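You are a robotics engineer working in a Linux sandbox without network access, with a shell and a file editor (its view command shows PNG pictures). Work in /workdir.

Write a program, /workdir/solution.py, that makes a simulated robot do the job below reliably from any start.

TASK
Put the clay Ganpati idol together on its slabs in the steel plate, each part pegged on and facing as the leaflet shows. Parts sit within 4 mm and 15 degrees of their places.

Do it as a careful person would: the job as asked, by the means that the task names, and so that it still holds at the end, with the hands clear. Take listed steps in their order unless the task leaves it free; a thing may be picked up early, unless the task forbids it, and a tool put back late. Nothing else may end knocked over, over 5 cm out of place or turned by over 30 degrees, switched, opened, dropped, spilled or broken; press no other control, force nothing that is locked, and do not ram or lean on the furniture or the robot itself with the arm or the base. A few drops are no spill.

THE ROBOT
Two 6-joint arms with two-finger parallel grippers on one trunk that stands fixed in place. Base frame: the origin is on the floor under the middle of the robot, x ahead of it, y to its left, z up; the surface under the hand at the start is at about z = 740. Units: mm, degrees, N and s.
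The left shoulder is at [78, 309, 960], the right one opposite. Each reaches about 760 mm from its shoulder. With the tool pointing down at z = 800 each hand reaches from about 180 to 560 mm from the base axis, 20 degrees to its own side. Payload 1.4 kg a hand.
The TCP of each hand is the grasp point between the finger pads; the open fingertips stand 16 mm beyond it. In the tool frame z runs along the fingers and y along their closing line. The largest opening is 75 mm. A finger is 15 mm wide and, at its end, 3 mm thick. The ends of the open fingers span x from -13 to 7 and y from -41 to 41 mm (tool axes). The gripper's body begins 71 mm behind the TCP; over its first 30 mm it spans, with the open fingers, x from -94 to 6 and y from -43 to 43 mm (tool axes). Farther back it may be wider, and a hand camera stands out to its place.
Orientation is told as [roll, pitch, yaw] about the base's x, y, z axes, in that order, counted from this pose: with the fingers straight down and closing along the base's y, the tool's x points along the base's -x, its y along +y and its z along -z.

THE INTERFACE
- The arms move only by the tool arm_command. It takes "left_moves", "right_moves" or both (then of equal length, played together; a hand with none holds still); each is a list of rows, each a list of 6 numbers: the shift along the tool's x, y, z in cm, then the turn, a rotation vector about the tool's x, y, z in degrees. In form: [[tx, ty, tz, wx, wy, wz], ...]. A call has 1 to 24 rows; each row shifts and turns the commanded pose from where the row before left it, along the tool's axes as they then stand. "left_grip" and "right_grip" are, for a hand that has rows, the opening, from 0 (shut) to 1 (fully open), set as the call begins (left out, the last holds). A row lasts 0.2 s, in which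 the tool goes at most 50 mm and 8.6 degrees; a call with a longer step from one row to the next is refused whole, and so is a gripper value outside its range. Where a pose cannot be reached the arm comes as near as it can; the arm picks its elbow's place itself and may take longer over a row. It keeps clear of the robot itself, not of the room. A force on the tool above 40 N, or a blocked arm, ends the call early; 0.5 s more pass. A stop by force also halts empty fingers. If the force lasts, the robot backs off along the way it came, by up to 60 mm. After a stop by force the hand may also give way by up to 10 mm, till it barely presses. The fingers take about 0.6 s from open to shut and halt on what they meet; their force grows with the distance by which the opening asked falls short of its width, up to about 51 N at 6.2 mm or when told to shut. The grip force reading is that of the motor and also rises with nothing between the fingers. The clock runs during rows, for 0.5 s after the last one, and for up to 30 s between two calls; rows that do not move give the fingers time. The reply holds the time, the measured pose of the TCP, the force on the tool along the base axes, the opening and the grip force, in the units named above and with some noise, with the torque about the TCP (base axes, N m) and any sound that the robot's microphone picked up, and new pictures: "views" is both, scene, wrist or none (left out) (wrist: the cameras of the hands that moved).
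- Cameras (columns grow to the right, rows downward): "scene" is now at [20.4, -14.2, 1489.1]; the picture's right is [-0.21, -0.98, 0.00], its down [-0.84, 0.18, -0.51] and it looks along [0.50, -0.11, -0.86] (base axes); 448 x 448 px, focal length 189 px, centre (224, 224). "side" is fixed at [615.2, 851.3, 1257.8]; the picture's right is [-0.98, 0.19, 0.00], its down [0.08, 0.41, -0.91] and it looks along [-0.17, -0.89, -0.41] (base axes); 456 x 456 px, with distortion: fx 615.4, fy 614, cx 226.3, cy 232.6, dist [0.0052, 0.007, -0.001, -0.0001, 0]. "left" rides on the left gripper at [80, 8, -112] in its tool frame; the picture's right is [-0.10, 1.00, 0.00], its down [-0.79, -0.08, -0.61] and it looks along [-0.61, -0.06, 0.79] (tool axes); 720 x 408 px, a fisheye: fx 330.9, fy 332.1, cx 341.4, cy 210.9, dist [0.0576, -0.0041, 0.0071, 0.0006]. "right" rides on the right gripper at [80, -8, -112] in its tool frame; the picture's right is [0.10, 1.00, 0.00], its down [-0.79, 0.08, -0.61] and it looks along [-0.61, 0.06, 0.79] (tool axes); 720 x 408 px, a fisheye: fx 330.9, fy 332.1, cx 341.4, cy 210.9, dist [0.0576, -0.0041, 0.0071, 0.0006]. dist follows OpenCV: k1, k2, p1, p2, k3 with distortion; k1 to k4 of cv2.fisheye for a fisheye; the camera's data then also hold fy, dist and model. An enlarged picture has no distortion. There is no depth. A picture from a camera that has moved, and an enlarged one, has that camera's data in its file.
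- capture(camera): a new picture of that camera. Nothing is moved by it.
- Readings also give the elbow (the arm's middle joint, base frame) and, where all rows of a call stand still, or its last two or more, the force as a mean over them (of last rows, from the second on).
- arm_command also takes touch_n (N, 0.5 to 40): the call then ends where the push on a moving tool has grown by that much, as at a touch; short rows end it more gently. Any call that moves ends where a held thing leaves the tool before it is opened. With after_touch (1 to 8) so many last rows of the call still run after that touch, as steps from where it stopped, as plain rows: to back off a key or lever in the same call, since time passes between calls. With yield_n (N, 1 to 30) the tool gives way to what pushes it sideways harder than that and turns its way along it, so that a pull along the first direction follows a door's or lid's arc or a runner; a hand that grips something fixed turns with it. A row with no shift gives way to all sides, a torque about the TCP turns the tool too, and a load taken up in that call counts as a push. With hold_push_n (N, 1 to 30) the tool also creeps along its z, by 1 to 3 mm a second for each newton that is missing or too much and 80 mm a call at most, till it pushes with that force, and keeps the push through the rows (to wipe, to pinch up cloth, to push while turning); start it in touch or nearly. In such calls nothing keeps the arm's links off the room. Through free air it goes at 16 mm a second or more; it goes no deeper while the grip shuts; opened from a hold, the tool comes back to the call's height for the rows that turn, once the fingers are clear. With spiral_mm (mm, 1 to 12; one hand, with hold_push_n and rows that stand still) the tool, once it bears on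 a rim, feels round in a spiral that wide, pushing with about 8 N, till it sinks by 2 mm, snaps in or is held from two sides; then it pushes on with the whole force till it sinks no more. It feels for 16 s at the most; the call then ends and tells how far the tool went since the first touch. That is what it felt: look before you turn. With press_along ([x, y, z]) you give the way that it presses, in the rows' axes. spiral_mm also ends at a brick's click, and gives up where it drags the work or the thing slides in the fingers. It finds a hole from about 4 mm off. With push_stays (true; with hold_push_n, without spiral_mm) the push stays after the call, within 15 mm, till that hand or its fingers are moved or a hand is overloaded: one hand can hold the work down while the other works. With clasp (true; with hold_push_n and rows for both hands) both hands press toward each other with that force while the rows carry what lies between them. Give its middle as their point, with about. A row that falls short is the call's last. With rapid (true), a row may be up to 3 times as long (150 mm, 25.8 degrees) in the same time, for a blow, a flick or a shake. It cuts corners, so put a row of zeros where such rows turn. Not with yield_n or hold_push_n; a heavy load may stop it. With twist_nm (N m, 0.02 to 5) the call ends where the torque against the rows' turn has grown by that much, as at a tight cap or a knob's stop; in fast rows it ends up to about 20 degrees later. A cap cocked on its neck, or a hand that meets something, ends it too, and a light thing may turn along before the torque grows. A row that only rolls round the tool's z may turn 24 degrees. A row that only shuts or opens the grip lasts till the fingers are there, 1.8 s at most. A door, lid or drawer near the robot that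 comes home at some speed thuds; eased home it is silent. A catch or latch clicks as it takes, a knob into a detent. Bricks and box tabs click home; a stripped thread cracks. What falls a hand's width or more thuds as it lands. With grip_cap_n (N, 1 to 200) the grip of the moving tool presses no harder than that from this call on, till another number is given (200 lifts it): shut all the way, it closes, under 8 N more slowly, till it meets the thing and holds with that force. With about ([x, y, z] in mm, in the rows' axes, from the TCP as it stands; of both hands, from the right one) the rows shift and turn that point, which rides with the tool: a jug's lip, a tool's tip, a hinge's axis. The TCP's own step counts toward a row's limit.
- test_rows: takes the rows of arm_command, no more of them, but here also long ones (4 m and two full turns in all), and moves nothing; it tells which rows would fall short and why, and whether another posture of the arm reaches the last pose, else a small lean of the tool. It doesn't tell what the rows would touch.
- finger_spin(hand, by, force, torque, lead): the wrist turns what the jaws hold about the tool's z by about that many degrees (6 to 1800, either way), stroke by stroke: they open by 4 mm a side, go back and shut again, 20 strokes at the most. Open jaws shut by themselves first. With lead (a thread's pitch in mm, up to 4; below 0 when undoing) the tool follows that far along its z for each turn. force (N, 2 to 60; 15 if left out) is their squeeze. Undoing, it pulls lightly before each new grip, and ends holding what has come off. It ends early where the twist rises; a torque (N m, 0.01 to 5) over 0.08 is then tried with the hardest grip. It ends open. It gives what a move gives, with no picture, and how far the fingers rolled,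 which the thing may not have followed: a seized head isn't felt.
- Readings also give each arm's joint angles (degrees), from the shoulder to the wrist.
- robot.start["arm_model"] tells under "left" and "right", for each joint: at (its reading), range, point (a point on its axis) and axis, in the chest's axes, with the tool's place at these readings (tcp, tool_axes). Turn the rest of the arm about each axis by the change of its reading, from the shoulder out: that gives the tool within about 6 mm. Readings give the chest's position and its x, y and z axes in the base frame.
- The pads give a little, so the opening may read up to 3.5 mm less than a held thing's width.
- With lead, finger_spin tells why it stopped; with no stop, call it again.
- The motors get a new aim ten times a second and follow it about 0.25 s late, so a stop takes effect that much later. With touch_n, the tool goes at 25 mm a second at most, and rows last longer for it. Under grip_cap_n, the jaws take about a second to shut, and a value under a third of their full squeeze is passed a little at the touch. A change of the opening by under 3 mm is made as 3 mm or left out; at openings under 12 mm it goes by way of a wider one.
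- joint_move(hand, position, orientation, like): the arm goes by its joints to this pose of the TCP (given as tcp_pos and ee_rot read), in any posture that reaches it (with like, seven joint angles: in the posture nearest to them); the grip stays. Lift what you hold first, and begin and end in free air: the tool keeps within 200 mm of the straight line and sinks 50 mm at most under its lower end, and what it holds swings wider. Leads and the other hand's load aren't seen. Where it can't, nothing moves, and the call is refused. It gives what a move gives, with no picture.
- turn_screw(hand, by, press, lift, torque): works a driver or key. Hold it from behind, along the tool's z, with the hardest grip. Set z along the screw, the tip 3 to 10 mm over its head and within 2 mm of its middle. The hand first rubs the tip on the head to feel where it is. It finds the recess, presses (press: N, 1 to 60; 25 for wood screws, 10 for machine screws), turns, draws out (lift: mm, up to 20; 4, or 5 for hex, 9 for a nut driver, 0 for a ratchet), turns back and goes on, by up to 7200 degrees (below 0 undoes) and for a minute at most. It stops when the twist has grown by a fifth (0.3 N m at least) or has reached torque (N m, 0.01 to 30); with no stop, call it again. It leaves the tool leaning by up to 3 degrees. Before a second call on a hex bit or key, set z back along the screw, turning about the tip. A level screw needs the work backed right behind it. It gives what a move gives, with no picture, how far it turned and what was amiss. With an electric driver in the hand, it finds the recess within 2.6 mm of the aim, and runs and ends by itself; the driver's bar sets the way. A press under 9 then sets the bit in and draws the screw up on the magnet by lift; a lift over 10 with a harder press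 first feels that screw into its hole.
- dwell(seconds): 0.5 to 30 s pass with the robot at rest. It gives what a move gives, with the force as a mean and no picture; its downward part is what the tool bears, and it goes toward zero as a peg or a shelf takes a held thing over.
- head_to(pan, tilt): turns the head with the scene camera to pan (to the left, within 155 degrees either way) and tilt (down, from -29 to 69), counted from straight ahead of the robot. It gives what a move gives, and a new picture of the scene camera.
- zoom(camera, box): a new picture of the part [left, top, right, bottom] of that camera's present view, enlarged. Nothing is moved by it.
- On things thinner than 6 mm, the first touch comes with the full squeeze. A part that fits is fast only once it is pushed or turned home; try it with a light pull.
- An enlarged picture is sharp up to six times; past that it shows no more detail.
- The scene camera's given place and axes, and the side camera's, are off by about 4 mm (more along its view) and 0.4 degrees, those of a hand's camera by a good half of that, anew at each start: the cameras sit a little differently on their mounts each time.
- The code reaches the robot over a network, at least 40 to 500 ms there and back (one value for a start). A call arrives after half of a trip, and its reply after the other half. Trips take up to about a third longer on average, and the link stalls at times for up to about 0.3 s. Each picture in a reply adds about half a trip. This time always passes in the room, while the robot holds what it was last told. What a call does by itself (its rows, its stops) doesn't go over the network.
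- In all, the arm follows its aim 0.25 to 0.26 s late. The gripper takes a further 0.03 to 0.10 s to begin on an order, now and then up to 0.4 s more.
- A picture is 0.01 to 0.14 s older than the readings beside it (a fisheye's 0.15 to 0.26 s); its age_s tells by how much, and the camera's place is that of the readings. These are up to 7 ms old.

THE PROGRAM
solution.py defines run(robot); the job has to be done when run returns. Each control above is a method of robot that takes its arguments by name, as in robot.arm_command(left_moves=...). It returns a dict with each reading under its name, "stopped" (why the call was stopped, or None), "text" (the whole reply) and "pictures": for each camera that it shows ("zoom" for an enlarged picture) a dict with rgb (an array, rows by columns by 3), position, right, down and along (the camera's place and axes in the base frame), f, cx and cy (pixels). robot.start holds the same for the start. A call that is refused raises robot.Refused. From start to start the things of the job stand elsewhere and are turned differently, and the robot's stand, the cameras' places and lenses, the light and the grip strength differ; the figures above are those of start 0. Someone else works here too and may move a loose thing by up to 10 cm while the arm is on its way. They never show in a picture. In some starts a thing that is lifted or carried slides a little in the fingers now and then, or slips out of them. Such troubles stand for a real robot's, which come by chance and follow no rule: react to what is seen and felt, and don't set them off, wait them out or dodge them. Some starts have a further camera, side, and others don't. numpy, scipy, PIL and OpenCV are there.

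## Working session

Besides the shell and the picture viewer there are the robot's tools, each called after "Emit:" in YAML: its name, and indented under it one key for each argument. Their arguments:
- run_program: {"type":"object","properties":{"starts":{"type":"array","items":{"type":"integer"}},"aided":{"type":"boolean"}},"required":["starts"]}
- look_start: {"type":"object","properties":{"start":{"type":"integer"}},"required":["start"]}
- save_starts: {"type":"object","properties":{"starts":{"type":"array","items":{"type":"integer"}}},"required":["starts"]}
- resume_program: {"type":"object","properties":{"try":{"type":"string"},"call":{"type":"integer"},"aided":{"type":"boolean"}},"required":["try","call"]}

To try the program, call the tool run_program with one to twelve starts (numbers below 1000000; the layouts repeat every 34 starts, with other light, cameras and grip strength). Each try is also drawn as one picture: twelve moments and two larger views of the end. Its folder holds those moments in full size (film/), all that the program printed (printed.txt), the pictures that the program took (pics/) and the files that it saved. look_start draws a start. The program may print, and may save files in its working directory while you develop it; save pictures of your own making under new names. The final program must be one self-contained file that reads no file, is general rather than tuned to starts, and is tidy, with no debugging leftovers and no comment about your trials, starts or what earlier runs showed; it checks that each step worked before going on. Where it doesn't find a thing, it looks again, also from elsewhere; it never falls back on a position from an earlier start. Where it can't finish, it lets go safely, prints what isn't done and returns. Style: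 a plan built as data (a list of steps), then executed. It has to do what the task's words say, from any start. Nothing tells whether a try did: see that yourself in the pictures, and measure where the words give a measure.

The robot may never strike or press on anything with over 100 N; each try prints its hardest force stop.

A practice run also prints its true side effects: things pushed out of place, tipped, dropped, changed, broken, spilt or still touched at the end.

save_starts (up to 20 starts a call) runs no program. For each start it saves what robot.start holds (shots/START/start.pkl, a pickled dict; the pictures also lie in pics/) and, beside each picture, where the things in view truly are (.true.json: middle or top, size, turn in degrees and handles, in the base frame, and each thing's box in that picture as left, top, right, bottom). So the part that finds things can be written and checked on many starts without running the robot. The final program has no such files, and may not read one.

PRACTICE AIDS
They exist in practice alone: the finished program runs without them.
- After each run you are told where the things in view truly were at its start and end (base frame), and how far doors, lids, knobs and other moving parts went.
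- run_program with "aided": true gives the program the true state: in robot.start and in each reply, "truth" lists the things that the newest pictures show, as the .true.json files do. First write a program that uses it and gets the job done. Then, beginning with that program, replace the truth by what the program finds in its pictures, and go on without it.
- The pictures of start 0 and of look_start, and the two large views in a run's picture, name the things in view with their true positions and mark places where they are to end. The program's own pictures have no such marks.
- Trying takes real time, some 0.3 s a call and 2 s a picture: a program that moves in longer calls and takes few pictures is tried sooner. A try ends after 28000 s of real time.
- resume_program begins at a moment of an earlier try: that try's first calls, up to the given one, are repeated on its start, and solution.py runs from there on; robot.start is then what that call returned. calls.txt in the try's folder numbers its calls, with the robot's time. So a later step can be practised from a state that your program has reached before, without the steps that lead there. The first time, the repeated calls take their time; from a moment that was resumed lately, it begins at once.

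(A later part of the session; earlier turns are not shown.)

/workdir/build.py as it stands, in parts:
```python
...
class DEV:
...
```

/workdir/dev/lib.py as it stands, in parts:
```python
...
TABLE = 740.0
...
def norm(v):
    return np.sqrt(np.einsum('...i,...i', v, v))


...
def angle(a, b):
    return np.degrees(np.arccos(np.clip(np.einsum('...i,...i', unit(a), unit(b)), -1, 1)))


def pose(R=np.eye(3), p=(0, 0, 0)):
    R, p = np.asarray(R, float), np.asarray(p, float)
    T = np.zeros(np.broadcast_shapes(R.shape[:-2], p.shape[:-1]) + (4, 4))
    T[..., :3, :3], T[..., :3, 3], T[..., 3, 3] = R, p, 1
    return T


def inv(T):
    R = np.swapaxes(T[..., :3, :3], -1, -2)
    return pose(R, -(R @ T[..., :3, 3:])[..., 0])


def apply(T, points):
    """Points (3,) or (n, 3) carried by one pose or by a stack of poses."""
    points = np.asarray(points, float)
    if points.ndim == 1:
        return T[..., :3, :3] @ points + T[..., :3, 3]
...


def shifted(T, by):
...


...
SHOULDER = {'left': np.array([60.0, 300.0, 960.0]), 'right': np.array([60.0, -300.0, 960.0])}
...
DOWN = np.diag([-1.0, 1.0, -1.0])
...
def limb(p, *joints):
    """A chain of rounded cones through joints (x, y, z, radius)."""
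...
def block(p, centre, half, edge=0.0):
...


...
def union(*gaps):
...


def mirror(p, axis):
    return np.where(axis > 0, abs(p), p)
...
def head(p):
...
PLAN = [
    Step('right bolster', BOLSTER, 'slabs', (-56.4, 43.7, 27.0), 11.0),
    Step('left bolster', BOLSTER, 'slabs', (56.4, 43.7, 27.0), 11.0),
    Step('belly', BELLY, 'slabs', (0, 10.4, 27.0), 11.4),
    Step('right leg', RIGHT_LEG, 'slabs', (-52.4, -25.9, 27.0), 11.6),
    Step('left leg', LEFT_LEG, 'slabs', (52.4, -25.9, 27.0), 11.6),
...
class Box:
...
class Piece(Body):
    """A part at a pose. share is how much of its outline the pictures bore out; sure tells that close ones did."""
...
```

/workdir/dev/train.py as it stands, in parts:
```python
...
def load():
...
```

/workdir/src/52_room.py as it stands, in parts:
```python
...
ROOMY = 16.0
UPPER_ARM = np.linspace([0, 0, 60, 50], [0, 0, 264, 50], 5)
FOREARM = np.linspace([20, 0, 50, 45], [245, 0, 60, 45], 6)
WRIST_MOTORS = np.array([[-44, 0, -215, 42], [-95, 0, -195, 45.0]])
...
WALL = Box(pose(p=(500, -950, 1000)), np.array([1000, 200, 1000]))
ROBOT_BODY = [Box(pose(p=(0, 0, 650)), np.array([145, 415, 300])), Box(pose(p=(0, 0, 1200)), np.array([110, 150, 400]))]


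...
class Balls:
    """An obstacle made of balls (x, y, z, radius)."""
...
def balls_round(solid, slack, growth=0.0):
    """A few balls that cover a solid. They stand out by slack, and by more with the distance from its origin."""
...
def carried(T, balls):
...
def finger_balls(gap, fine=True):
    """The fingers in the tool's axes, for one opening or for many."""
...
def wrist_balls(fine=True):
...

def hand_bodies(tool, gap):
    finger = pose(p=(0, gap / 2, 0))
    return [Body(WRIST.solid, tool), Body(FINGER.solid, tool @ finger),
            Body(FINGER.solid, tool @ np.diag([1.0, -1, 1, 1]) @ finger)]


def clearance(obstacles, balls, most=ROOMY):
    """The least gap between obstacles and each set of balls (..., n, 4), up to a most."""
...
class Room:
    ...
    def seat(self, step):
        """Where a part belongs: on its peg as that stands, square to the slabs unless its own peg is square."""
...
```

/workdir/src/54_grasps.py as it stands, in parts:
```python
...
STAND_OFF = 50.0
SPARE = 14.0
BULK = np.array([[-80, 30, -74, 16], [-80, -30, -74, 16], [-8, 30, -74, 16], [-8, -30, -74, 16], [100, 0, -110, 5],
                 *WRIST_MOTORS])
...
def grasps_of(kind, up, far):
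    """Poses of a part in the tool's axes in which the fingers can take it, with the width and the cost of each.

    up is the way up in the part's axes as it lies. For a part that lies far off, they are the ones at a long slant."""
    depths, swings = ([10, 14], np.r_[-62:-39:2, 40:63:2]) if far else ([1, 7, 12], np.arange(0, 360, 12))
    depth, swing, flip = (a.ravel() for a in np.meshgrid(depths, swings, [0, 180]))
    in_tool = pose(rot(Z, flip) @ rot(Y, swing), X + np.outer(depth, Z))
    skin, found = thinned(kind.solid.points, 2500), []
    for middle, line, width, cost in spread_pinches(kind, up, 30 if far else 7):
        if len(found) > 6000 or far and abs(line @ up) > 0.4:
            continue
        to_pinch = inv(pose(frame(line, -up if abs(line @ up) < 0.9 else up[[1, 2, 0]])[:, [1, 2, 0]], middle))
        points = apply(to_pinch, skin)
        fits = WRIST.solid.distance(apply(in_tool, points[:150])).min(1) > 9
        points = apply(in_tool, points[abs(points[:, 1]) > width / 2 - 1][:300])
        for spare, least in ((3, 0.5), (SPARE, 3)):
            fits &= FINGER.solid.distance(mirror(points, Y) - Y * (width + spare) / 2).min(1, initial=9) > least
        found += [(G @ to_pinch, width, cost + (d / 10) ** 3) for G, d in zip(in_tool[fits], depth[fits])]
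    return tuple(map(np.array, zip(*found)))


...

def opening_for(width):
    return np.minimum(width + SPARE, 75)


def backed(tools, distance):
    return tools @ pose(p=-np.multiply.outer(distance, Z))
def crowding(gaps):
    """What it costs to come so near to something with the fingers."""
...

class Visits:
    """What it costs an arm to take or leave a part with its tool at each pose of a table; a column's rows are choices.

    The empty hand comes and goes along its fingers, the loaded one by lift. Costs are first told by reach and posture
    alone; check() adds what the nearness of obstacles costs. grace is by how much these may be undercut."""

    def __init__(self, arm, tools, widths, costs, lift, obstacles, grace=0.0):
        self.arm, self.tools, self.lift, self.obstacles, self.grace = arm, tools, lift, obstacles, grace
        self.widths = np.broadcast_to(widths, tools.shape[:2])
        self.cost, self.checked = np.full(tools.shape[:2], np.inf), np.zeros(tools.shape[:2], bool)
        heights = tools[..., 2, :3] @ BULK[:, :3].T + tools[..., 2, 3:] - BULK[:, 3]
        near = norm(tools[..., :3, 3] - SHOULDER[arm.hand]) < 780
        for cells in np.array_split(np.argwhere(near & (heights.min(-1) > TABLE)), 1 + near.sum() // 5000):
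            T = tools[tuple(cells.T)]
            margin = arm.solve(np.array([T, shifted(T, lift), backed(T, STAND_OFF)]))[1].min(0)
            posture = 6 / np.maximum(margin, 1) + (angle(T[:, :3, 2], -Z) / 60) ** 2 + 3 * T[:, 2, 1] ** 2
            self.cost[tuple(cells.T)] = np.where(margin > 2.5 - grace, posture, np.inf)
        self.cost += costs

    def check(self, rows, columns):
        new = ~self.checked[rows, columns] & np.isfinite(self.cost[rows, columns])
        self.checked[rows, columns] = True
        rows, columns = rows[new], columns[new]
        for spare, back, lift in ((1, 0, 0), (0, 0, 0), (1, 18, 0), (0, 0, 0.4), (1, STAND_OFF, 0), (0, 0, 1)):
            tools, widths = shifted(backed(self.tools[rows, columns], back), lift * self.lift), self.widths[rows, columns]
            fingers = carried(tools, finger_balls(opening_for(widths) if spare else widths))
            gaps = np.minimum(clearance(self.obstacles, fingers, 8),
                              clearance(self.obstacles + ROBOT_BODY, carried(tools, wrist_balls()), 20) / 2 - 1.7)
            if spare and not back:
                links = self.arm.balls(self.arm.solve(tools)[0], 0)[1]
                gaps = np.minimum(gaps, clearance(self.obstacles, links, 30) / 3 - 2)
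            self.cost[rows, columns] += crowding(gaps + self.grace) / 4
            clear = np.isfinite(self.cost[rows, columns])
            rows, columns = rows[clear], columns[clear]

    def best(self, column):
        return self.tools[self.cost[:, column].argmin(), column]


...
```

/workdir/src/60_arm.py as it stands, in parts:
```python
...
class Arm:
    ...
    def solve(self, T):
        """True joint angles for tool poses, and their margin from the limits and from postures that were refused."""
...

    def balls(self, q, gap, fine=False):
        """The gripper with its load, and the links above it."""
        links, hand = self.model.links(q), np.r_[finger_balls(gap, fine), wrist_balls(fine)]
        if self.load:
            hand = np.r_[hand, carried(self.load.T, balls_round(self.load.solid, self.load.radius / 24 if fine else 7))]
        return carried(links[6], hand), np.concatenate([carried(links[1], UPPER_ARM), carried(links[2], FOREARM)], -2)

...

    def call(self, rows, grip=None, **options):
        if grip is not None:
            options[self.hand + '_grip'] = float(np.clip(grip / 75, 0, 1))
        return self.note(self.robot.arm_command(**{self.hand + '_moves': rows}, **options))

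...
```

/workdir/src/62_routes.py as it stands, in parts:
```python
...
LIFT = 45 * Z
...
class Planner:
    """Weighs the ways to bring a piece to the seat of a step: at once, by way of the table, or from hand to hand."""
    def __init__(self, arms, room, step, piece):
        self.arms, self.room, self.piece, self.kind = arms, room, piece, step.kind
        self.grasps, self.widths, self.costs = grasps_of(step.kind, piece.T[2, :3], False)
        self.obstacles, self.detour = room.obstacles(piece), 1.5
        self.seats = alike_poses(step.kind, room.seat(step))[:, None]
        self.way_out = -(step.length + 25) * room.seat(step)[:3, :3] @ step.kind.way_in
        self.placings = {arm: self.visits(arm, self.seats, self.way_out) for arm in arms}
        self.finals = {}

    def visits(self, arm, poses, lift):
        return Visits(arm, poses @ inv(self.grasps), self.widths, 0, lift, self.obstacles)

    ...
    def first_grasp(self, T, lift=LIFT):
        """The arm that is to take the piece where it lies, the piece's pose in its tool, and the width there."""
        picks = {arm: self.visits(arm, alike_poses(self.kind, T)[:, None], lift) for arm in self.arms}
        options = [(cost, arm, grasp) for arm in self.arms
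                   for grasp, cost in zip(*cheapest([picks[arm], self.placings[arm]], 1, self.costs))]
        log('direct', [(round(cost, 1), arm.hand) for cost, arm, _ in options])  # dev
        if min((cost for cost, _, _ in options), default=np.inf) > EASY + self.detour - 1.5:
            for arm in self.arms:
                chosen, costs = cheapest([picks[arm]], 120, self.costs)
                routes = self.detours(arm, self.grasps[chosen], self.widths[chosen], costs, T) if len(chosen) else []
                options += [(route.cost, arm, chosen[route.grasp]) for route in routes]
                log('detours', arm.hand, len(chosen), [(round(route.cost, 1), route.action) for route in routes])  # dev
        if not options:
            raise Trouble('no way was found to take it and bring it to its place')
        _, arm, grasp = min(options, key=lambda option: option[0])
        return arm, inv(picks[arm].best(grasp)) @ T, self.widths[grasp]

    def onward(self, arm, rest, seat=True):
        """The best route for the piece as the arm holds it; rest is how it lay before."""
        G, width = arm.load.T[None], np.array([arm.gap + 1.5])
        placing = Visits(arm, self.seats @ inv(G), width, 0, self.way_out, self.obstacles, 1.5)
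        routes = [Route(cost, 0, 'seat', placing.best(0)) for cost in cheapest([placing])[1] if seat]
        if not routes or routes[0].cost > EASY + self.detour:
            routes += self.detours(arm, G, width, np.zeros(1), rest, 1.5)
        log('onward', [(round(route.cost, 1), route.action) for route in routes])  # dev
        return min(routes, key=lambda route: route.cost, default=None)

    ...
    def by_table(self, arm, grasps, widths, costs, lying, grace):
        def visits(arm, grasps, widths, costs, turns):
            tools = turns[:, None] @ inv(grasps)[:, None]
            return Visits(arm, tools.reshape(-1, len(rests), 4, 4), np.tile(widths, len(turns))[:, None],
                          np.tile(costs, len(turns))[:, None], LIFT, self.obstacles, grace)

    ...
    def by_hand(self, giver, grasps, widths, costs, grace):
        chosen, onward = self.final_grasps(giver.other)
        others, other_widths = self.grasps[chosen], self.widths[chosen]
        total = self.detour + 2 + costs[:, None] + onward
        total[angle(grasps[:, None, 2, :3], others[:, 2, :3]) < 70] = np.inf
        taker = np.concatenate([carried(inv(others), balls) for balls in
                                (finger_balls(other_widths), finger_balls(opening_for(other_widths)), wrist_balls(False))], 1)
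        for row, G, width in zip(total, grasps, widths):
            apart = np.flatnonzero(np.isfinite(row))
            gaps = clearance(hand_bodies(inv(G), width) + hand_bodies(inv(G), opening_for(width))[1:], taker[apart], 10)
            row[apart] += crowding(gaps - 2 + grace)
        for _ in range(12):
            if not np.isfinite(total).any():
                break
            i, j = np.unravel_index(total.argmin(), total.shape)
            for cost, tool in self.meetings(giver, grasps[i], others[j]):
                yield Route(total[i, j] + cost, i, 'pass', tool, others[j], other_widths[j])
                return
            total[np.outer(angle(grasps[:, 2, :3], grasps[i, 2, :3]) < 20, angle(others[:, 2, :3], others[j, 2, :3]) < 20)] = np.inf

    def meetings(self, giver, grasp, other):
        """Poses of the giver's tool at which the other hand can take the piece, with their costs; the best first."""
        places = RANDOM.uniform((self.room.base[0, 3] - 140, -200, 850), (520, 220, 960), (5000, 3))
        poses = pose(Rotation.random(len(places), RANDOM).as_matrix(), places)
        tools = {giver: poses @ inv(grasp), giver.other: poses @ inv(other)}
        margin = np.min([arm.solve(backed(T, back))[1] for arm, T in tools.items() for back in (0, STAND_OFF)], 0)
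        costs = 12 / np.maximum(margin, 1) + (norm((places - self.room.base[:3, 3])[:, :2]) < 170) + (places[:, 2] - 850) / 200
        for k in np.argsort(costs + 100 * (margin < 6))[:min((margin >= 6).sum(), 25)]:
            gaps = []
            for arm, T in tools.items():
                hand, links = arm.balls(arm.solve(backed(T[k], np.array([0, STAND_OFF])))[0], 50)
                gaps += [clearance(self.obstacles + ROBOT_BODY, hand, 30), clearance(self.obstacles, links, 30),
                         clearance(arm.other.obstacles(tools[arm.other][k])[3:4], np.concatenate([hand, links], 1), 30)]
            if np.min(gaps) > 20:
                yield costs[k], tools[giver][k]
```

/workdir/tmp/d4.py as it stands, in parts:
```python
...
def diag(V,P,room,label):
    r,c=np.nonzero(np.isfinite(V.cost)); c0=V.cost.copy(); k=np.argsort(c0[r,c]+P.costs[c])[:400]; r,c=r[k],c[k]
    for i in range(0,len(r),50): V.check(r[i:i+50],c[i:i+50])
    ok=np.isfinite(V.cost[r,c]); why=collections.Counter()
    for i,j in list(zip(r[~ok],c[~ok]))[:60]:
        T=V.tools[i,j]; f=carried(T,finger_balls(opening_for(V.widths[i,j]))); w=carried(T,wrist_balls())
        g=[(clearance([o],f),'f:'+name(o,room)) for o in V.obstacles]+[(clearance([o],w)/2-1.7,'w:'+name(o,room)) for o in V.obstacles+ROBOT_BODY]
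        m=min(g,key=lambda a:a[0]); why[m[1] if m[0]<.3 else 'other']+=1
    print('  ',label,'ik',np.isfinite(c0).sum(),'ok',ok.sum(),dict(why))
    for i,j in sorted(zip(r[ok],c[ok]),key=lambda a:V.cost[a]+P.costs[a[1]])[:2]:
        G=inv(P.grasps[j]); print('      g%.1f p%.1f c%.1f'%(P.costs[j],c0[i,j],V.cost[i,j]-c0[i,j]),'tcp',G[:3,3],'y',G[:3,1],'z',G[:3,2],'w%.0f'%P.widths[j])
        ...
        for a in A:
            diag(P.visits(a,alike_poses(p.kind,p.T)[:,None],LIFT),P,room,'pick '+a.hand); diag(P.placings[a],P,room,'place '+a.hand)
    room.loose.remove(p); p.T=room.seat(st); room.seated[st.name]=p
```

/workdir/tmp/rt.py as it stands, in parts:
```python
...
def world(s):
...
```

```bash
cd /workdir
python - <<'E'
def sub(f,a,b):
    s=open(f).read(); assert s.count(a)==1,(f,a,s.count(a)); open(f,'w').write(s.replace(a,b))
f='src/52_room.py'
sub(f,"ROBOT_BODY = [Box(pose(p=(0, 0, 650)), np.array([145, 415, 300])), Box(pose(p=(0, 0, 1200)), np.array([110, 150, 400]))]\n",
'''

def robot_body(p):
    """What the robot keeps its hands out of: its trunk, its shoulders and its head."""
    p = mirror(p, Y)
    return union(block(p, (0, 0, 551), (163, 430, 302)), limb(p, (60, 300, 700, 50), (60, 300, 900, 50)),
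                 block(p, (0, 0, 1200), (110, 150, 400)))
''')
f='src/60_arm.py'
s=open(f).read(); a=s.index('    def balls(self'); b=s.index('    def call(self')
s=s[:a]+'''    def leeway(self, q, gap, obstacles, fine=True, load=None):
        """How far the fingers and a load keep from obstacles; gaps count the less the farther up the arm they lie."""
        links, fingers = self.model.links(q), finger_balls(gap, fine)
        if load:
            fingers = np.r_[fingers, carried(load.T, balls_round(load.solid, load.radius / 40 if fine else 6))]
        return np.min([clearance(obstacles, carried(links[6], fingers), ROOMY),
                       clearance(obstacles, carried(links[6], wrist_balls(fine)), 2 * ROOMY + 4) / 2 - 1.7,
                       clearance(obstacles, link_balls(links), 3 * ROOMY + 6) / 3 - 2], 0)

    def allowed(self, q):
        """Whether the hand keeps off the robot's body and its own upper arm."""
        links = self.model.links(q)
        hand = carried(links[6], np.r_[finger_balls(60, False), wrist_balls(False)])
        upper_arm = limb(apply(inv(links[1]), hand[..., :3]), (0, 0, 0, 38), (0, 0, 264, 38))
        return (np.minimum(robot_body(hand[..., :3]), upper_arm) > hand[..., 3]).all(-1)

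    def obstacles(self, T=None):
        """What the other arm has to keep clear of, as this one stands or with its tool at T; the load comes last."""
        links = self.model.links(self.q if T is None else self.model.solve(T)[0])
        return [Balls(np.r_[link_balls(links), carried(links[6], WRIST_MOTORS)]), *hand_bodies(links[6], self.gap),
                *([Piece(self.load.kind, links[6] @ self.load.T)] if self.load else [])]

'''+s[b:]
open(f,'w').write(s)
sub('src/52_room.py','def hand_bodies','''def link_balls(links):
    return np.concatenate([carried(links[1], UPPER_ARM), carried(links[2], FOREARM)], -2)


def hand_bodies''')
f='src/54_grasps.py'
s=open(f).read(); a=s.index('class Visits'); b=s.index('    def best(self')
s=s[:a]+'''class Visits:
    """What it costs an arm to take or leave a part with its tool at each pose of a table; a column's rows are choices.

    The empty hand comes or goes along its fingers, opened by spare; the loaded one by lift. Costs are first told by
    reach and posture alone; check() adds what the nearness of obstacles costs, which may be undercut by grace."""

    def __init__(self, arm, tools, widths, costs, spare, lift, obstacles, grace=0.0):
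        self.arm, self.tools, self.spare, self.lift, self.obstacles = arm, tools, spare, lift, obstacles
        self.widths, self.grace = np.broadcast_to(widths, tools.shape[:2]), grace
        self.cost, self.checked = np.full(tools.shape[:2], np.inf), np.zeros(tools.shape[:2], bool)
        heights = tools[..., 2, :3] @ BULK[:, :3].T + tools[..., 2, 3:] - BULK[:, 3]
        near = norm(tools[..., :3, 3] - SHOULDER[arm.hand]) < 780
        for cells in np.array_split(np.argwhere(near & (heights.min(-1) > TABLE)), 1 + near.sum() // 5000):
            T = tools[tuple(cells.T)]
            margin = arm.solve(np.array([T, shifted(T, lift), backed(T, STAND_OFF)]))[1].min(0)
            posture = 6 / np.maximum(margin, 1) + (angle(T[:, :3, 2], -Z) / 60) ** 2 + 3 * T[:, 2, 1] ** 2
            self.cost[tuple(cells.T)] = np.where(margin > 2.5 - grace, posture, np.inf)
        self.cost += costs

    def check(self, rows, columns):
        new = ~self.checked[rows, columns] & np.isfinite(self.cost[rows, columns])
        self.checked[rows, columns] = True
        rows, columns = rows[new], columns[new]
        for spare, back, lift in ((1, 0, 0), (0, 0, 0), (1, 18, 0), (0, 0, 0.4), (1, STAND_OFF, 0), (0, 0, 1)):
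            q = self.arm.solve(shifted(backed(self.tools[rows, columns], back), lift * self.lift))[0]
            gaps = self.arm.leeway(q, self.widths[rows, columns] + spare * self.spare, self.obstacles)
            self.cost[rows, columns] += np.where(self.arm.allowed(q), crowding(gaps + self.grace) / 4, np.inf)
            clear = np.isfinite(self.cost[rows, columns])
            rows, columns = rows[clear], columns[clear]

'''+s[b:]
s=s.replace("SPARE = 14.0","TO_TAKE, TO_LEAVE = 12.0, 7.0").replace("(SPARE, 3)","(TO_TAKE, 2.5)").replace('''def opening_for(width):
    return np.minimum(width + SPARE, 75)


''','').replace("30 if far else 7","30 if far else 10")
open(f,'w').write(s)
f='src/62_routes.py'
s=open(f).read()
s=s.replace('''        self.grasps, self.widths, self.costs = grasps_of(step.kind, piece.T[2, :3], False)
''','''        far = min(norm((piece.centre - shoulder)[:2]) for shoulder in SHOULDER.values()) > 600
        self.grasps, self.widths, self.costs = (np.concatenate(both) for both in zip(
            *(grasps_of(step.kind, piece.T[2, :3], slanting) for slanting in {False, far})))
''').replace("self.visits(arm, self.seats, self.way_out)","self.visits(arm, self.seats, TO_LEAVE, self.way_out)")
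s=s.replace("def visits(self, arm, poses, lift)","def visits(self, arm, poses, spare, lift)").replace("self.widths, 0, lift, self.obstacles)","self.widths, 0, spare, lift, self.obstacles)")
s=s.replace("[:, None], lift) for arm","[:, None], TO_TAKE, lift) for arm").replace("width, 0, self.way_out","width, 0, TO_LEAVE, self.way_out").replace("[:, None], LIFT, self.obstacles, grace","[:, None], TO_TAKE, LIFT, self.obstacles, grace")
s=s.replace("opening_for(other_widths)","other_widths + TO_TAKE").replace("opening_for(width)","width + TO_TAKE")
a=s.index("            gaps = []\n"); 
s=s[:a]+'''            postures = {arm: arm.solve(backed(T[k], np.array([0, STAND_OFF])))[0] for arm, T in tools.items()}
            if all(arm.allowed(q).all() and arm.leeway(q, 50, self.obstacles + arm.other.obstacles(tools[arm.other][k])[:1],
                                                       False).min() > 8 for arm, q in postures.items()):
                yield costs[k], tools[giver][k]
'''
open(f,'w').write(s)
E
python build.py; sed -i 's/opening_for(V.widths\[i,j\])/V.widths[i,j]+V.spare/; s/V.obstacles+ROBOT_BODY/V.obstacles/; s/\[:,None\],LIFT)/[:,None],TO_TAKE,LIFT)/' tmp/d4.py
cat > tmp/rt2.py <<'E'
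from rt import *
for s in map(int,sys.argv[1:]):
    room,A=world(s); out=[]; t=time.process_time()
    for st in PLAN:
        L=[]; DEV.say=lambda *a:L.append(a)
        c=[p for p in room.loose if p.kind is st.kind]; p=min(c,key=lambda p:norm(p.centre-room.seat(st)[:3,3]))
        try:
            arm,G,w=Planner(A,room,st,p).first_grasp(p.T); b=min([(c,'' if a[0]=='direct' else x[0]) for a in L for c,x in a[-1]]); o='%s%.0f%s'%(arm.hand[0].upper(),*b)
        except Trouble as e: o='FAIL'
        out.append(st.kind.shape.__name__[:5]+':'+o)
        room.loose.remove(p); p.T=room.seat(st); room.seated[st.name]=p
    print(s,'%.0fs'%(time.process_time()-t),*out,flush=True)
E
(python tmp/rt2.py 0 1 3 4 5 6 & python tmp/rt2.py 7 10 14 15 17 19; wait)
```

```text
7 44s bolst:R4 bolst:R4 belly:R1 right:R10 left_:R8 chest:R2 bless:L11r open_:R7 head:R2 trunk:L15r ear:R2 ear:L16p crown:R6 mouse:FAIL modak:FAIL halo:R12r
0 52s bolst:L8r bolst:R4 belly:R1 right:L8 left_:R8 chest:R2 bless:L11r open_:R7 head:L8r trunk:L14p ear:R2 ear:L16p crown:R9 mouse:FAIL modak:R6 halo:R10r
10 43s bolst:R5 bolst:R4 belly:R1 right:R10 left_:R8 chest:R2 bless:L8r open_:R5 head:R3 trunk:L16p ear:R7 ear:FAIL crown:FAIL mouse:FAIL modak:FAIL halo:R3
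1 43s bolst:L9r bolst:R4 belly:R1 right:R17r left_:R8 chest:R2 bless:R8 open_:R7 head:L3 trunk:FAIL ear:R11r ear:L17p crown:FAIL mouse:FAIL modak:R6 halo:FAIL
3 37s bolst:R5 bolst:L16r belly:R1 right:R9 left_:R9 chest:R3 bless:R7 open_:R7 head:L12r trunk:L14p ear:R4 ear:R13r crown:FAIL mouse:FAIL modak:R5 halo:FAIL
14 48s bolst:R4 bolst:R12r belly:R1 right:R17r left_:R7 chest:R2 bless:L8r open_:R4 head:L5r trunk:L12r ear:R2 ear:L16p crown:FAIL mouse:FAIL modak:R6 halo:R4
4 42s bolst:R6 bolst:R4 belly:R1 right:R15r left_:R8 chest:R2 bless:R5 open_:R6 head:R2 trunk:L19p ear:L7 ear:R4 crown:R5 mouse:FAIL modak:R6 halo:R3
15 40s bolst:L5 bolst:R4 belly:L1 right:L11 left_:R8 chest:R3 bless:L10r open_:R5 head:FAIL trunk:L16r ear:L17p ear:R4 crown:R7 mouse:FAIL modak:R6 halo:FAIL
5 43s bolst:L4 bolst:R3 belly:R1 right:R11 left_:R8 chest:R2 bless:L6 open_:R5 head:R3 trunk:L14p ear:FAIL ear:R2 crown:R4 mouse:FAIL modak:R6 halo:R9r
17 49s bolst:L9r bolst:R4 belly:R1 right:R10 left_:R8 chest:R2 bless:L11r open_:R7 head:L5r trunk:FAIL ear:L9r ear:R9r crown:FAIL mouse:FAIL modak:R6 halo:FAIL
6 50s bolst:L9r bolst:R3 belly:R1 right:L16r left_:R8 chest:R2 bless:R7 open_:R4 head:L4r trunk:L16p ear:R5 ear:L17p crown:R4 mouse:FAIL modak:R6 halo:R9r
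19 49s bolst:R7 bolst:R3 belly:R1 right:R18r left_:R8 chest:R2 bless:L10r open_:R5 head:L2 trunk:L21p ear:R4 ear:FAIL crown:R6 mouse:FAIL modak:R6 halo:R10r
```

```bash
cd /workdir; python tmp/d4.py 10 11 12 13 14; python tmp/d4.py 1 9 12 15; python tmp/d4.py 15 8 15
```

```text
left ear [428.8 222.4 745.7] tilt 95 yaw -108 4319
   pick left ik 185 ok 0 {'f:table': 59, 'f:mouse': 1}
   place left ik 154 ok 0 {'f:head*': 59, 'w:slabs*': 1}
   pick right ik 6 ok 0 {'f:table': 6}
   place right ik 1082 ok 124 {'f:head*': 54, 'other': 2, 'f:chest*': 4}
      g1.2 p0.3 c0.0 tcp [0.7 0.1 3. ] y [0. 1. 0.] z [ 0.2  0.  -1. ] w5
      g1.2 p0.3 c0.1 tcp [1.  0.1 2.8] y [0. 1. 0.] z [ 0.  0. -1.] w5
crown [ 617.6 -515.   762.1] tilt 0 yaw 173 416
   pick left ik 0 ok 0 {}
   place left ik 1570 ok 146 {'f:ear*': 30, 'w:ear*': 6, 'f:head*': 24}
      g0.3 p1.2 c0.3 tcp [ -0.2   0.3 -14.4] y [ 0.9  0.5 -0. ] z [ 0.4 -0.8 -0.5] w44
      g0.3 p1.2 c0.3 tcp [  0.1  -0.3 -14.4] y [-0.9 -0.5  0. ] z [-0.4  0.7 -0.5] w44
   pick right ik 102 ok 0 {'f:table': 46, 'w:halo': 11, 'w:board': 2, 'f:board': 1}
   place right ik 825 ok 235 {'f:ear*': 8, 'other': 52}
      g0.6 p0.2 c0.3 tcp [-0.3  0.4 -8.7] y [ 0.9  0.5 -0. ] z [ 0.1 -0.2 -1. ] w44
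      g0.6 p0.2 c0.3 tcp [ 0.2 -0.4 -8.7] y [-0.9 -0.5  0. ] z [-0.1  0.2 -1. ] w44
mouse [430.1 124.3 761.5] tilt 0 yaw -83 785
   pick left ik 53 ok 6 {'f:board': 46, 'f:table': 1}
      g1.9 p0.2 c1.0 tcp [5.6 0.6 9.7] y [-0.  1.  0.] z [-0.  0. -1.] w18
      g1.9 p0.2 c1.2 tcp [3.1 0.6 9.6] y [-0.  1.  0.] z [ 0.2  0.  -1. ] w18
   place left ik 3 ok 0 {'w:trunk*': 1, 'f:trunk*': 2}
   pick right ik 3 ok 0 {'f:board': 3}
   place right ik 113 ok 0 {'f:open_arm*': 25, 'f:blessing_arm*': 1, 'w:blessing_arm*': 1, 'f:trunk*': 18, 'f:right_leg*': 4, 'f:slabs*': 5, 'f:Balls': 2, 'w:trunk*': 4}
modak [ 231.3 -620.7  752.4] tilt 43 yaw -125 6120
   pick left ik 0 ok 0 {}
   place left ik 6967 ok 0 {'f:open_arm*': 39, 'f:trunk*': 21}
   pick right ik 15417 ok 0 {'f:board': 10, 'f:table': 36, 'w:Box': 14}
   place right ik 22036 ok 0 {'f:ear*': 20, 'f:head*': 24, 'f:open_arm*': 13, 'f:trunk*': 2, 'w:crown*': 1}
trunk [762.1 138.7 758.6] tilt 102 yaw 104 4613
   pick left ik 15 ok 0 {'f:table': 5, 'w:board': 7, 'w:furn1': 1, 'f:board': 2}
   place left ik 188 ok 10 {'f:head*': 59, 'w:Balls': 1}
      g3.4 p1.5 c1.6 tcp [  1.3 -17.9   7.2] y [-1.  -0.1  0.1] z [-0.1  0.9 -0.4] w20
      g3.4 p2.0 c1.5 tcp [  1.1 -18.9   4.9] y [-1.  -0.1  0.1] z [-0.1  1.  -0.2] w20
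   pick right ik 0 ok 0 {}
   place right ik 495 ok 27 {'f:head*': 60}
      g5.2 p0.4 c0.0 tcp [ 26.5 -20.  -33.2] y [-0.  1. -0.] z [-0.4 -0.  -0.9] w9
      g4.1 p0.6 c1.0 tcp [ 12.9 -19.7 -36.5] y [ 0.1  1.  -0. ] z [-0.6  0.  -0.8] w12
crown [ 703.  -454.8  762. ] tilt 0 yaw -130 512
   pick left ik 0 ok 0 {}
   place left ik 1792 ok 336 {'f:ear*': 40, 'w:ear*': 6, 'f:head*': 14}
      g0.3 p1.1 c0.3 tcp [ -0.2   0.3 -14.4] y [ 0.9  0.5 -0. ] z [ 0.4 -0.7 -0.5] w44
      g0.3 p1.1 c0.3 tcp [  0.1  -0.4 -14.4] y [-0.9 -0.5  0. ] z [-0.4  0.7 -0.5] w44
   pick right ik 100 ok 0 {'w:halo': 52, 'f:table': 4, 'w:board': 4}
   place right ik 1535 ok 333 {'f:ear*': 19, 'other': 41}
      g0.6 p0.3 c0.3 tcp [ 0.9 -1.7 -8.9] y [-0.9 -0.5  0. ] z [-0.2  0.4 -0.9] w44
      g0.6 p0.3 c0.3 tcp [-1.   1.6 -8.9] y [ 0.9  0.5 -0. ] z [ 0.2 -0.4 -0.9] w44
halo [ 634.4 -495.3  831.1] tilt 0 yaw -89 9989
   pick left ik 0 ok 0 {}
   place left ik 225 ok 169 {'w:ear*': 13, 'w:Balls': 31, 'other': 4, 'w:slabs*': 2, 'w:bolster*': 5, 'w:board': 1}
      g1.2 p1.9 c0.3 tcp [-18.    0.5  11. ] y [0. 1. 0.] z [ 1.   0.  -0.3] w10
      g1.5 p2.0 c0.0 tcp [-18.    0.5  24. ] y [0. 1. 0.] z [ 1.   0.  -0.3] w10
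   pick right ik 3 ok 0 {'w:board': 3}
   place right ik 13 ok 0 {'f:chest*': 6, 'w:ear*': 3, 'f:ear*': 3, 'f:bolster*': 1}
head [723.3 237.9 767. ] tilt 0 yaw 112 8424
   pick left ik 277 ok 0 {'w:furn1': 22, 'f:furn1': 11, 'f:trunk': 17, 'f:board': 2, 'f:table': 6, 'w:board': 2}
   place left ik 831 ok 286 {'f:chest*': 59, 'other': 1}
      g0.6 p0.6 c0.2 tcp [ 1.   3.2 -6.9] y [-0.8  0.7 -0. ] z [ 0.4  0.4 -0.8] w46
      g1.0 p0.6 c0.0 tcp [-1.4  0.6 -2.1] y [-0.8  0.7 -0. ] z [ 0.4  0.4 -0.8] w46
   pick right ik 0 ok 0 {}
   place right ik 1354 ok 261 {'f:chest*': 60}
      g0.6 p0.6 c0.2 tcp [ 1.2  3.5 -7. ] y [-0.8  0.7 -0. ] z [ 0.3  0.3 -0.9] w46
      g0.6 p0.6 c0.2 tcp [ 1.   3.2 -6.9] y [-0.8  0.7 -0. ] z [ 0.4  0.4 -0.8] w46
halo [ 624.  -450.1  831.3] tilt 1 yaw -93 5807
   pick left ik 0 ok 0 {}
   place left ik 353 ok 306 {'w:ear*': 10, 'w:Balls': 26, 'w:board': 6, 'f:chest*': 2, 'other': 3}
      g0.5 p1.3 c0.3 tcp [-0.3  0.3 26.2] y [0. 1. 0.] z [ 0.9  0.  -0.5] w10
      g0.5 p1.2 c0.3 tcp [-6.7  0.5 17.5] y [0. 1. 0.] z [ 0.9  0.  -0.5] w10
   pick right ik 1 ok 0 {'w:board': 1}
   place right ik 809 ok 349 {'w:ear*': 23, 'f:slabs*': 4, 'f:bolster*': 15, 'w:Balls': 6, 'f:Balls': 3}
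      g0.5 p0.7 c0.3 tcp [ 1.5  0.3 25. ] y [0. 1. 0.] z [-0.6  0.  -0.8] w10
      g1.0 p0.6 c0.0 tcp [11.8  0.5 20.1] y [ 0.  1. -0.] z [-0.4  0.  -0.9] w10
```

```bash
cd /workdir; python tmp/sv2.py 1 15 3 8 12 2
```

```text
1 6.0 0.3 18.0 [ 0.4 -0.2] 2 5 []
15 3.4 0.3 8.5 [-0.3 -0.1] 2 5 ['head d3 t81 y-177 q0.71']
3 3.4 0.3 16.2 [ 0.3 -0.3] 2 4 ['head d5 t1 y-45 q0.54']
8 3.6 0.3 7.9 [15.  -0.3] 2 4 ['ear d7 t100 y-22 q0.89']
12 3.0 0.3 6.5 [-5.3  4.9] 2 5 []
2 3.4 0.3 9.3 [-2.5 10. ] 2 3 ['ear d3 t91 y26 q0.88', 'head MISSING']
```

View /workdir/tmp/a.png

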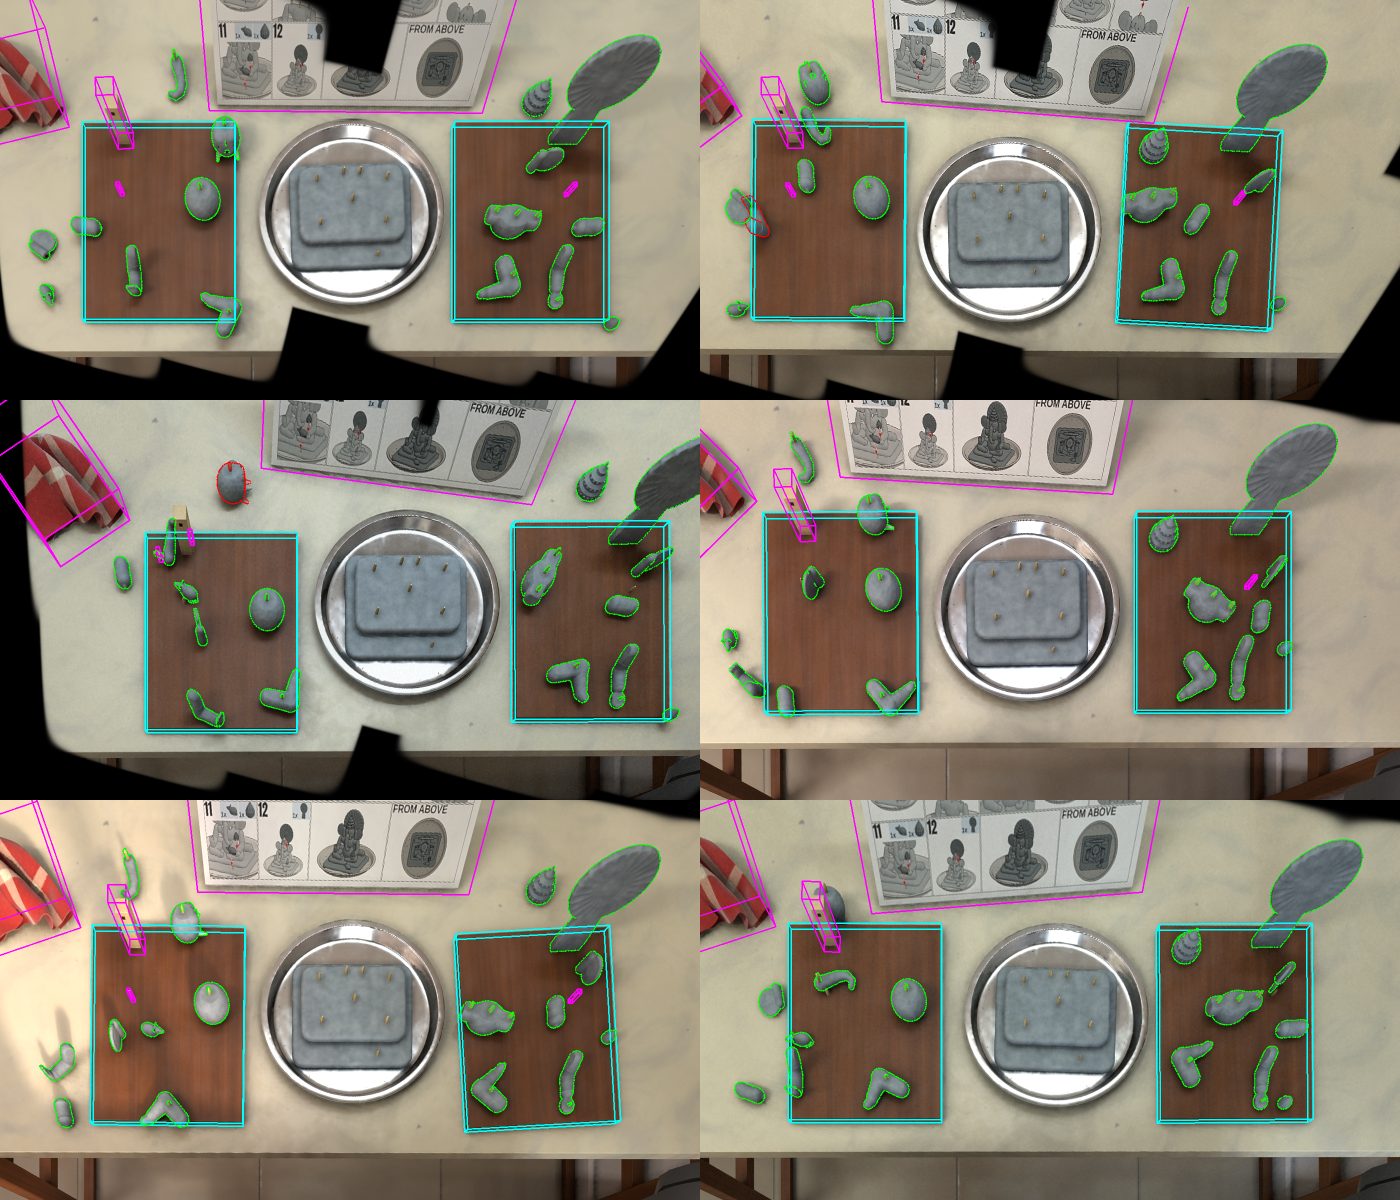

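```bash
cd /workdir; cat dev/data.py | head -50; python - <<'E'
import sys; sys.path.insert(0,'/workdir/dev')
from data import *
L=load('runs/010_start5')
for i,e in enumerate(L):
    if e['_name']=='mark' and 'gripper' in str(e.get('_tag'))+str(list(e.keys()))+str(e.get('what','')): print(i,{k:(v if not hasattr(v,'shape') else v.shape) for k,v in e.items()}, L[i-1]['_name'],L[i-1]['_args'] if L[i-1]['_name']=='zoom' else '')
E
```

```text
import sys,pickle,time; sys.path.insert(0,'/workdir/dev')
from lib import *
from mont import mont
np.set_printoptions(precision=1,suppress=True,linewidth=200)
STARTS=[0,1,3,4,5,6,7,10,14,15,17,19]
KIND={1:'belly',2:'chest',3:'rleg',4:'bless',5:'bolster',6:'ear',7:'lleg',8:'open',9:'bolster',10:'ear',11:'head',12:'trunk',13:'crown',14:'modak',15:'mouse',16:'halo'}
def mkview(d,img=True): return View(cv2.imdecode(d['png'],1) if img else None,d['T'],d['f'],d['c'])
def start_data(s):
    D=pickle.load(open(f'/workdir/tmp/views_{s}.pkl','rb')); t=D['truth']; o=t[8]
    c=np.array(o['centre'])+rot(Z,o['yaw']+90)@[236,-13,0]
    D['truth']=t+[dict(name='halo',centre=[c[0],c[1],831],yaw=o['yaw'],tilt=0)]
    return D
def upright(v,c,half,size=300,up=Z):
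    c=np.asarray(c,float); z=unit(c-v.eye); R=frame(z,np.cross(z,up))
    f=size/2/half*norm(c-v.eye); K=np.array([[f,0,size/2-.5],[0,f,size/2-.5],[0,0,1]]); K0=np.array([[v.f[0],0,v.c[0]-.5],[0,v.f[1],v.c[1]-.5],[0,0,1]])
    im=cv2.warpPerspective(cv2.GaussianBlur(v.rgb,(0,0),max(.3,v.f[0]/f*.4)),K@R.T@v.T[:3,:3]@np.linalg.inv(K0),(size,size))
    return View(im,pose(R,v.eye),f,(size/2,size/2))
def load(path):
    out=[]
    with open(path+'/log.pkl','rb') as f:
        while True:
            try: out.append(pickle.load(f))
            except (EOFError,pickle.UnpicklingError): break
    return out
def vw(e,k=None):
    p=e['pictures'][k or next(iter(e['pictures']))]; return View.of({**p,'rgb':cv2.imdecode(p['rgb'],1)})
621 {'_name': 'mark', '_tag': 'gripper', '_n': 559, 'pictures': {}, 'T': (4, 4), 'tool': (4, 4), 'gap': 74.9} zoom {'camera': 'right', 'box': [192, 0, 504, 312]}
624 {'_name': 'mark', '_tag': 'gripper', '_n': 561, 'pictures': {}, 'T': (4, 4), 'tool': (4, 4), 'gap': 74.9} zoom {'camera': 'right', 'box': [212, 0, 478, 266]}
628 {'_name': 'mark', '_tag': 'gripper', '_n': 564, 'pictures': {}, 'T': (4, 4), 'tool': (4, 4), 'gap': 24.3} zoom {'camera': 'right', 'box': [203, 0, 489, 286]}
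631 {'_name': 'mark', '_tag': 'gripper', '_n': 566, 'pictures': {}, 'T': (4, 4), 'tool': (4, 4), 'gap': 24.3} zoom {'camera': 'right', 'box': [217, 0, 467, 250]}
635 {'_name': 'mark', '_tag': 'gripper', '_n': 569, 'pictures': {}, 'T': (4, 4), 'tool': (4, 4), 'gap': 74.9} zoom {'camera': 'right', 'box': [219, 0, 459, 240]}
638 {'_name': 'mark', '_tag': 'gripper', '_n': 571, 'pictures': {}, 'T': (4, 4), 'tool': (4, 4), 'gap': 74.9} zoom {'camera': 'right', 'box': [206, 2, 476, 272]}
642 {'_name': 'mark', '_tag': 'gripper', '_n': 574, 'pictures': {}, 'T': (4, 4), 'tool': (4, 4), 'gap': 23.9} zoom {'camera': 'right', 'box': [219, 0, 473, 254]}
645 {'_name': 'mark', '_tag': 'gripper', '_n': 576, 'pictures': {}, 'T': (4, 4), 'tool': (4, 4), 'gap': 23.9} zoom {'camera': 'right', 'box': [207, 0, 483, 276]}
650 {'_name': 'mark', '_tag': 'gripper', '_n': 580, 'pictures': {}, 'T': (4, 4), 'tool': (4, 4), 'gap': 74.9} zoom {'camera': 'right', 'box': [198, 0, 506, 308]}
653 {'_name': 'mark', '_tag': 'gripper', '_n': 582, 'pictures': {}, 'T': (4, 4), 'tool': (4, 4), 'gap': 74.9} zoom {'camera': 'right', 'box': [189, 0, 501, 312]}
657 {'_name': 'mark', '_tag': 'gripper', '_n': 585, 'pictures': {}, 'T': (4, 4), 'tool': (4, 4), 'gap': 23.9} zoom {'camera': 'right', 'box': [169, 0, 523, 354]}
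660 {'_name': 'mark', '_tag': 'gripper', '_n': 587, 'pictures': {}, 'T': (4, 4), 'tool': (4, 4), 'gap': 23.9} zoom {'camera': 'right', 'box': [193, 0, 477, 284]}
```

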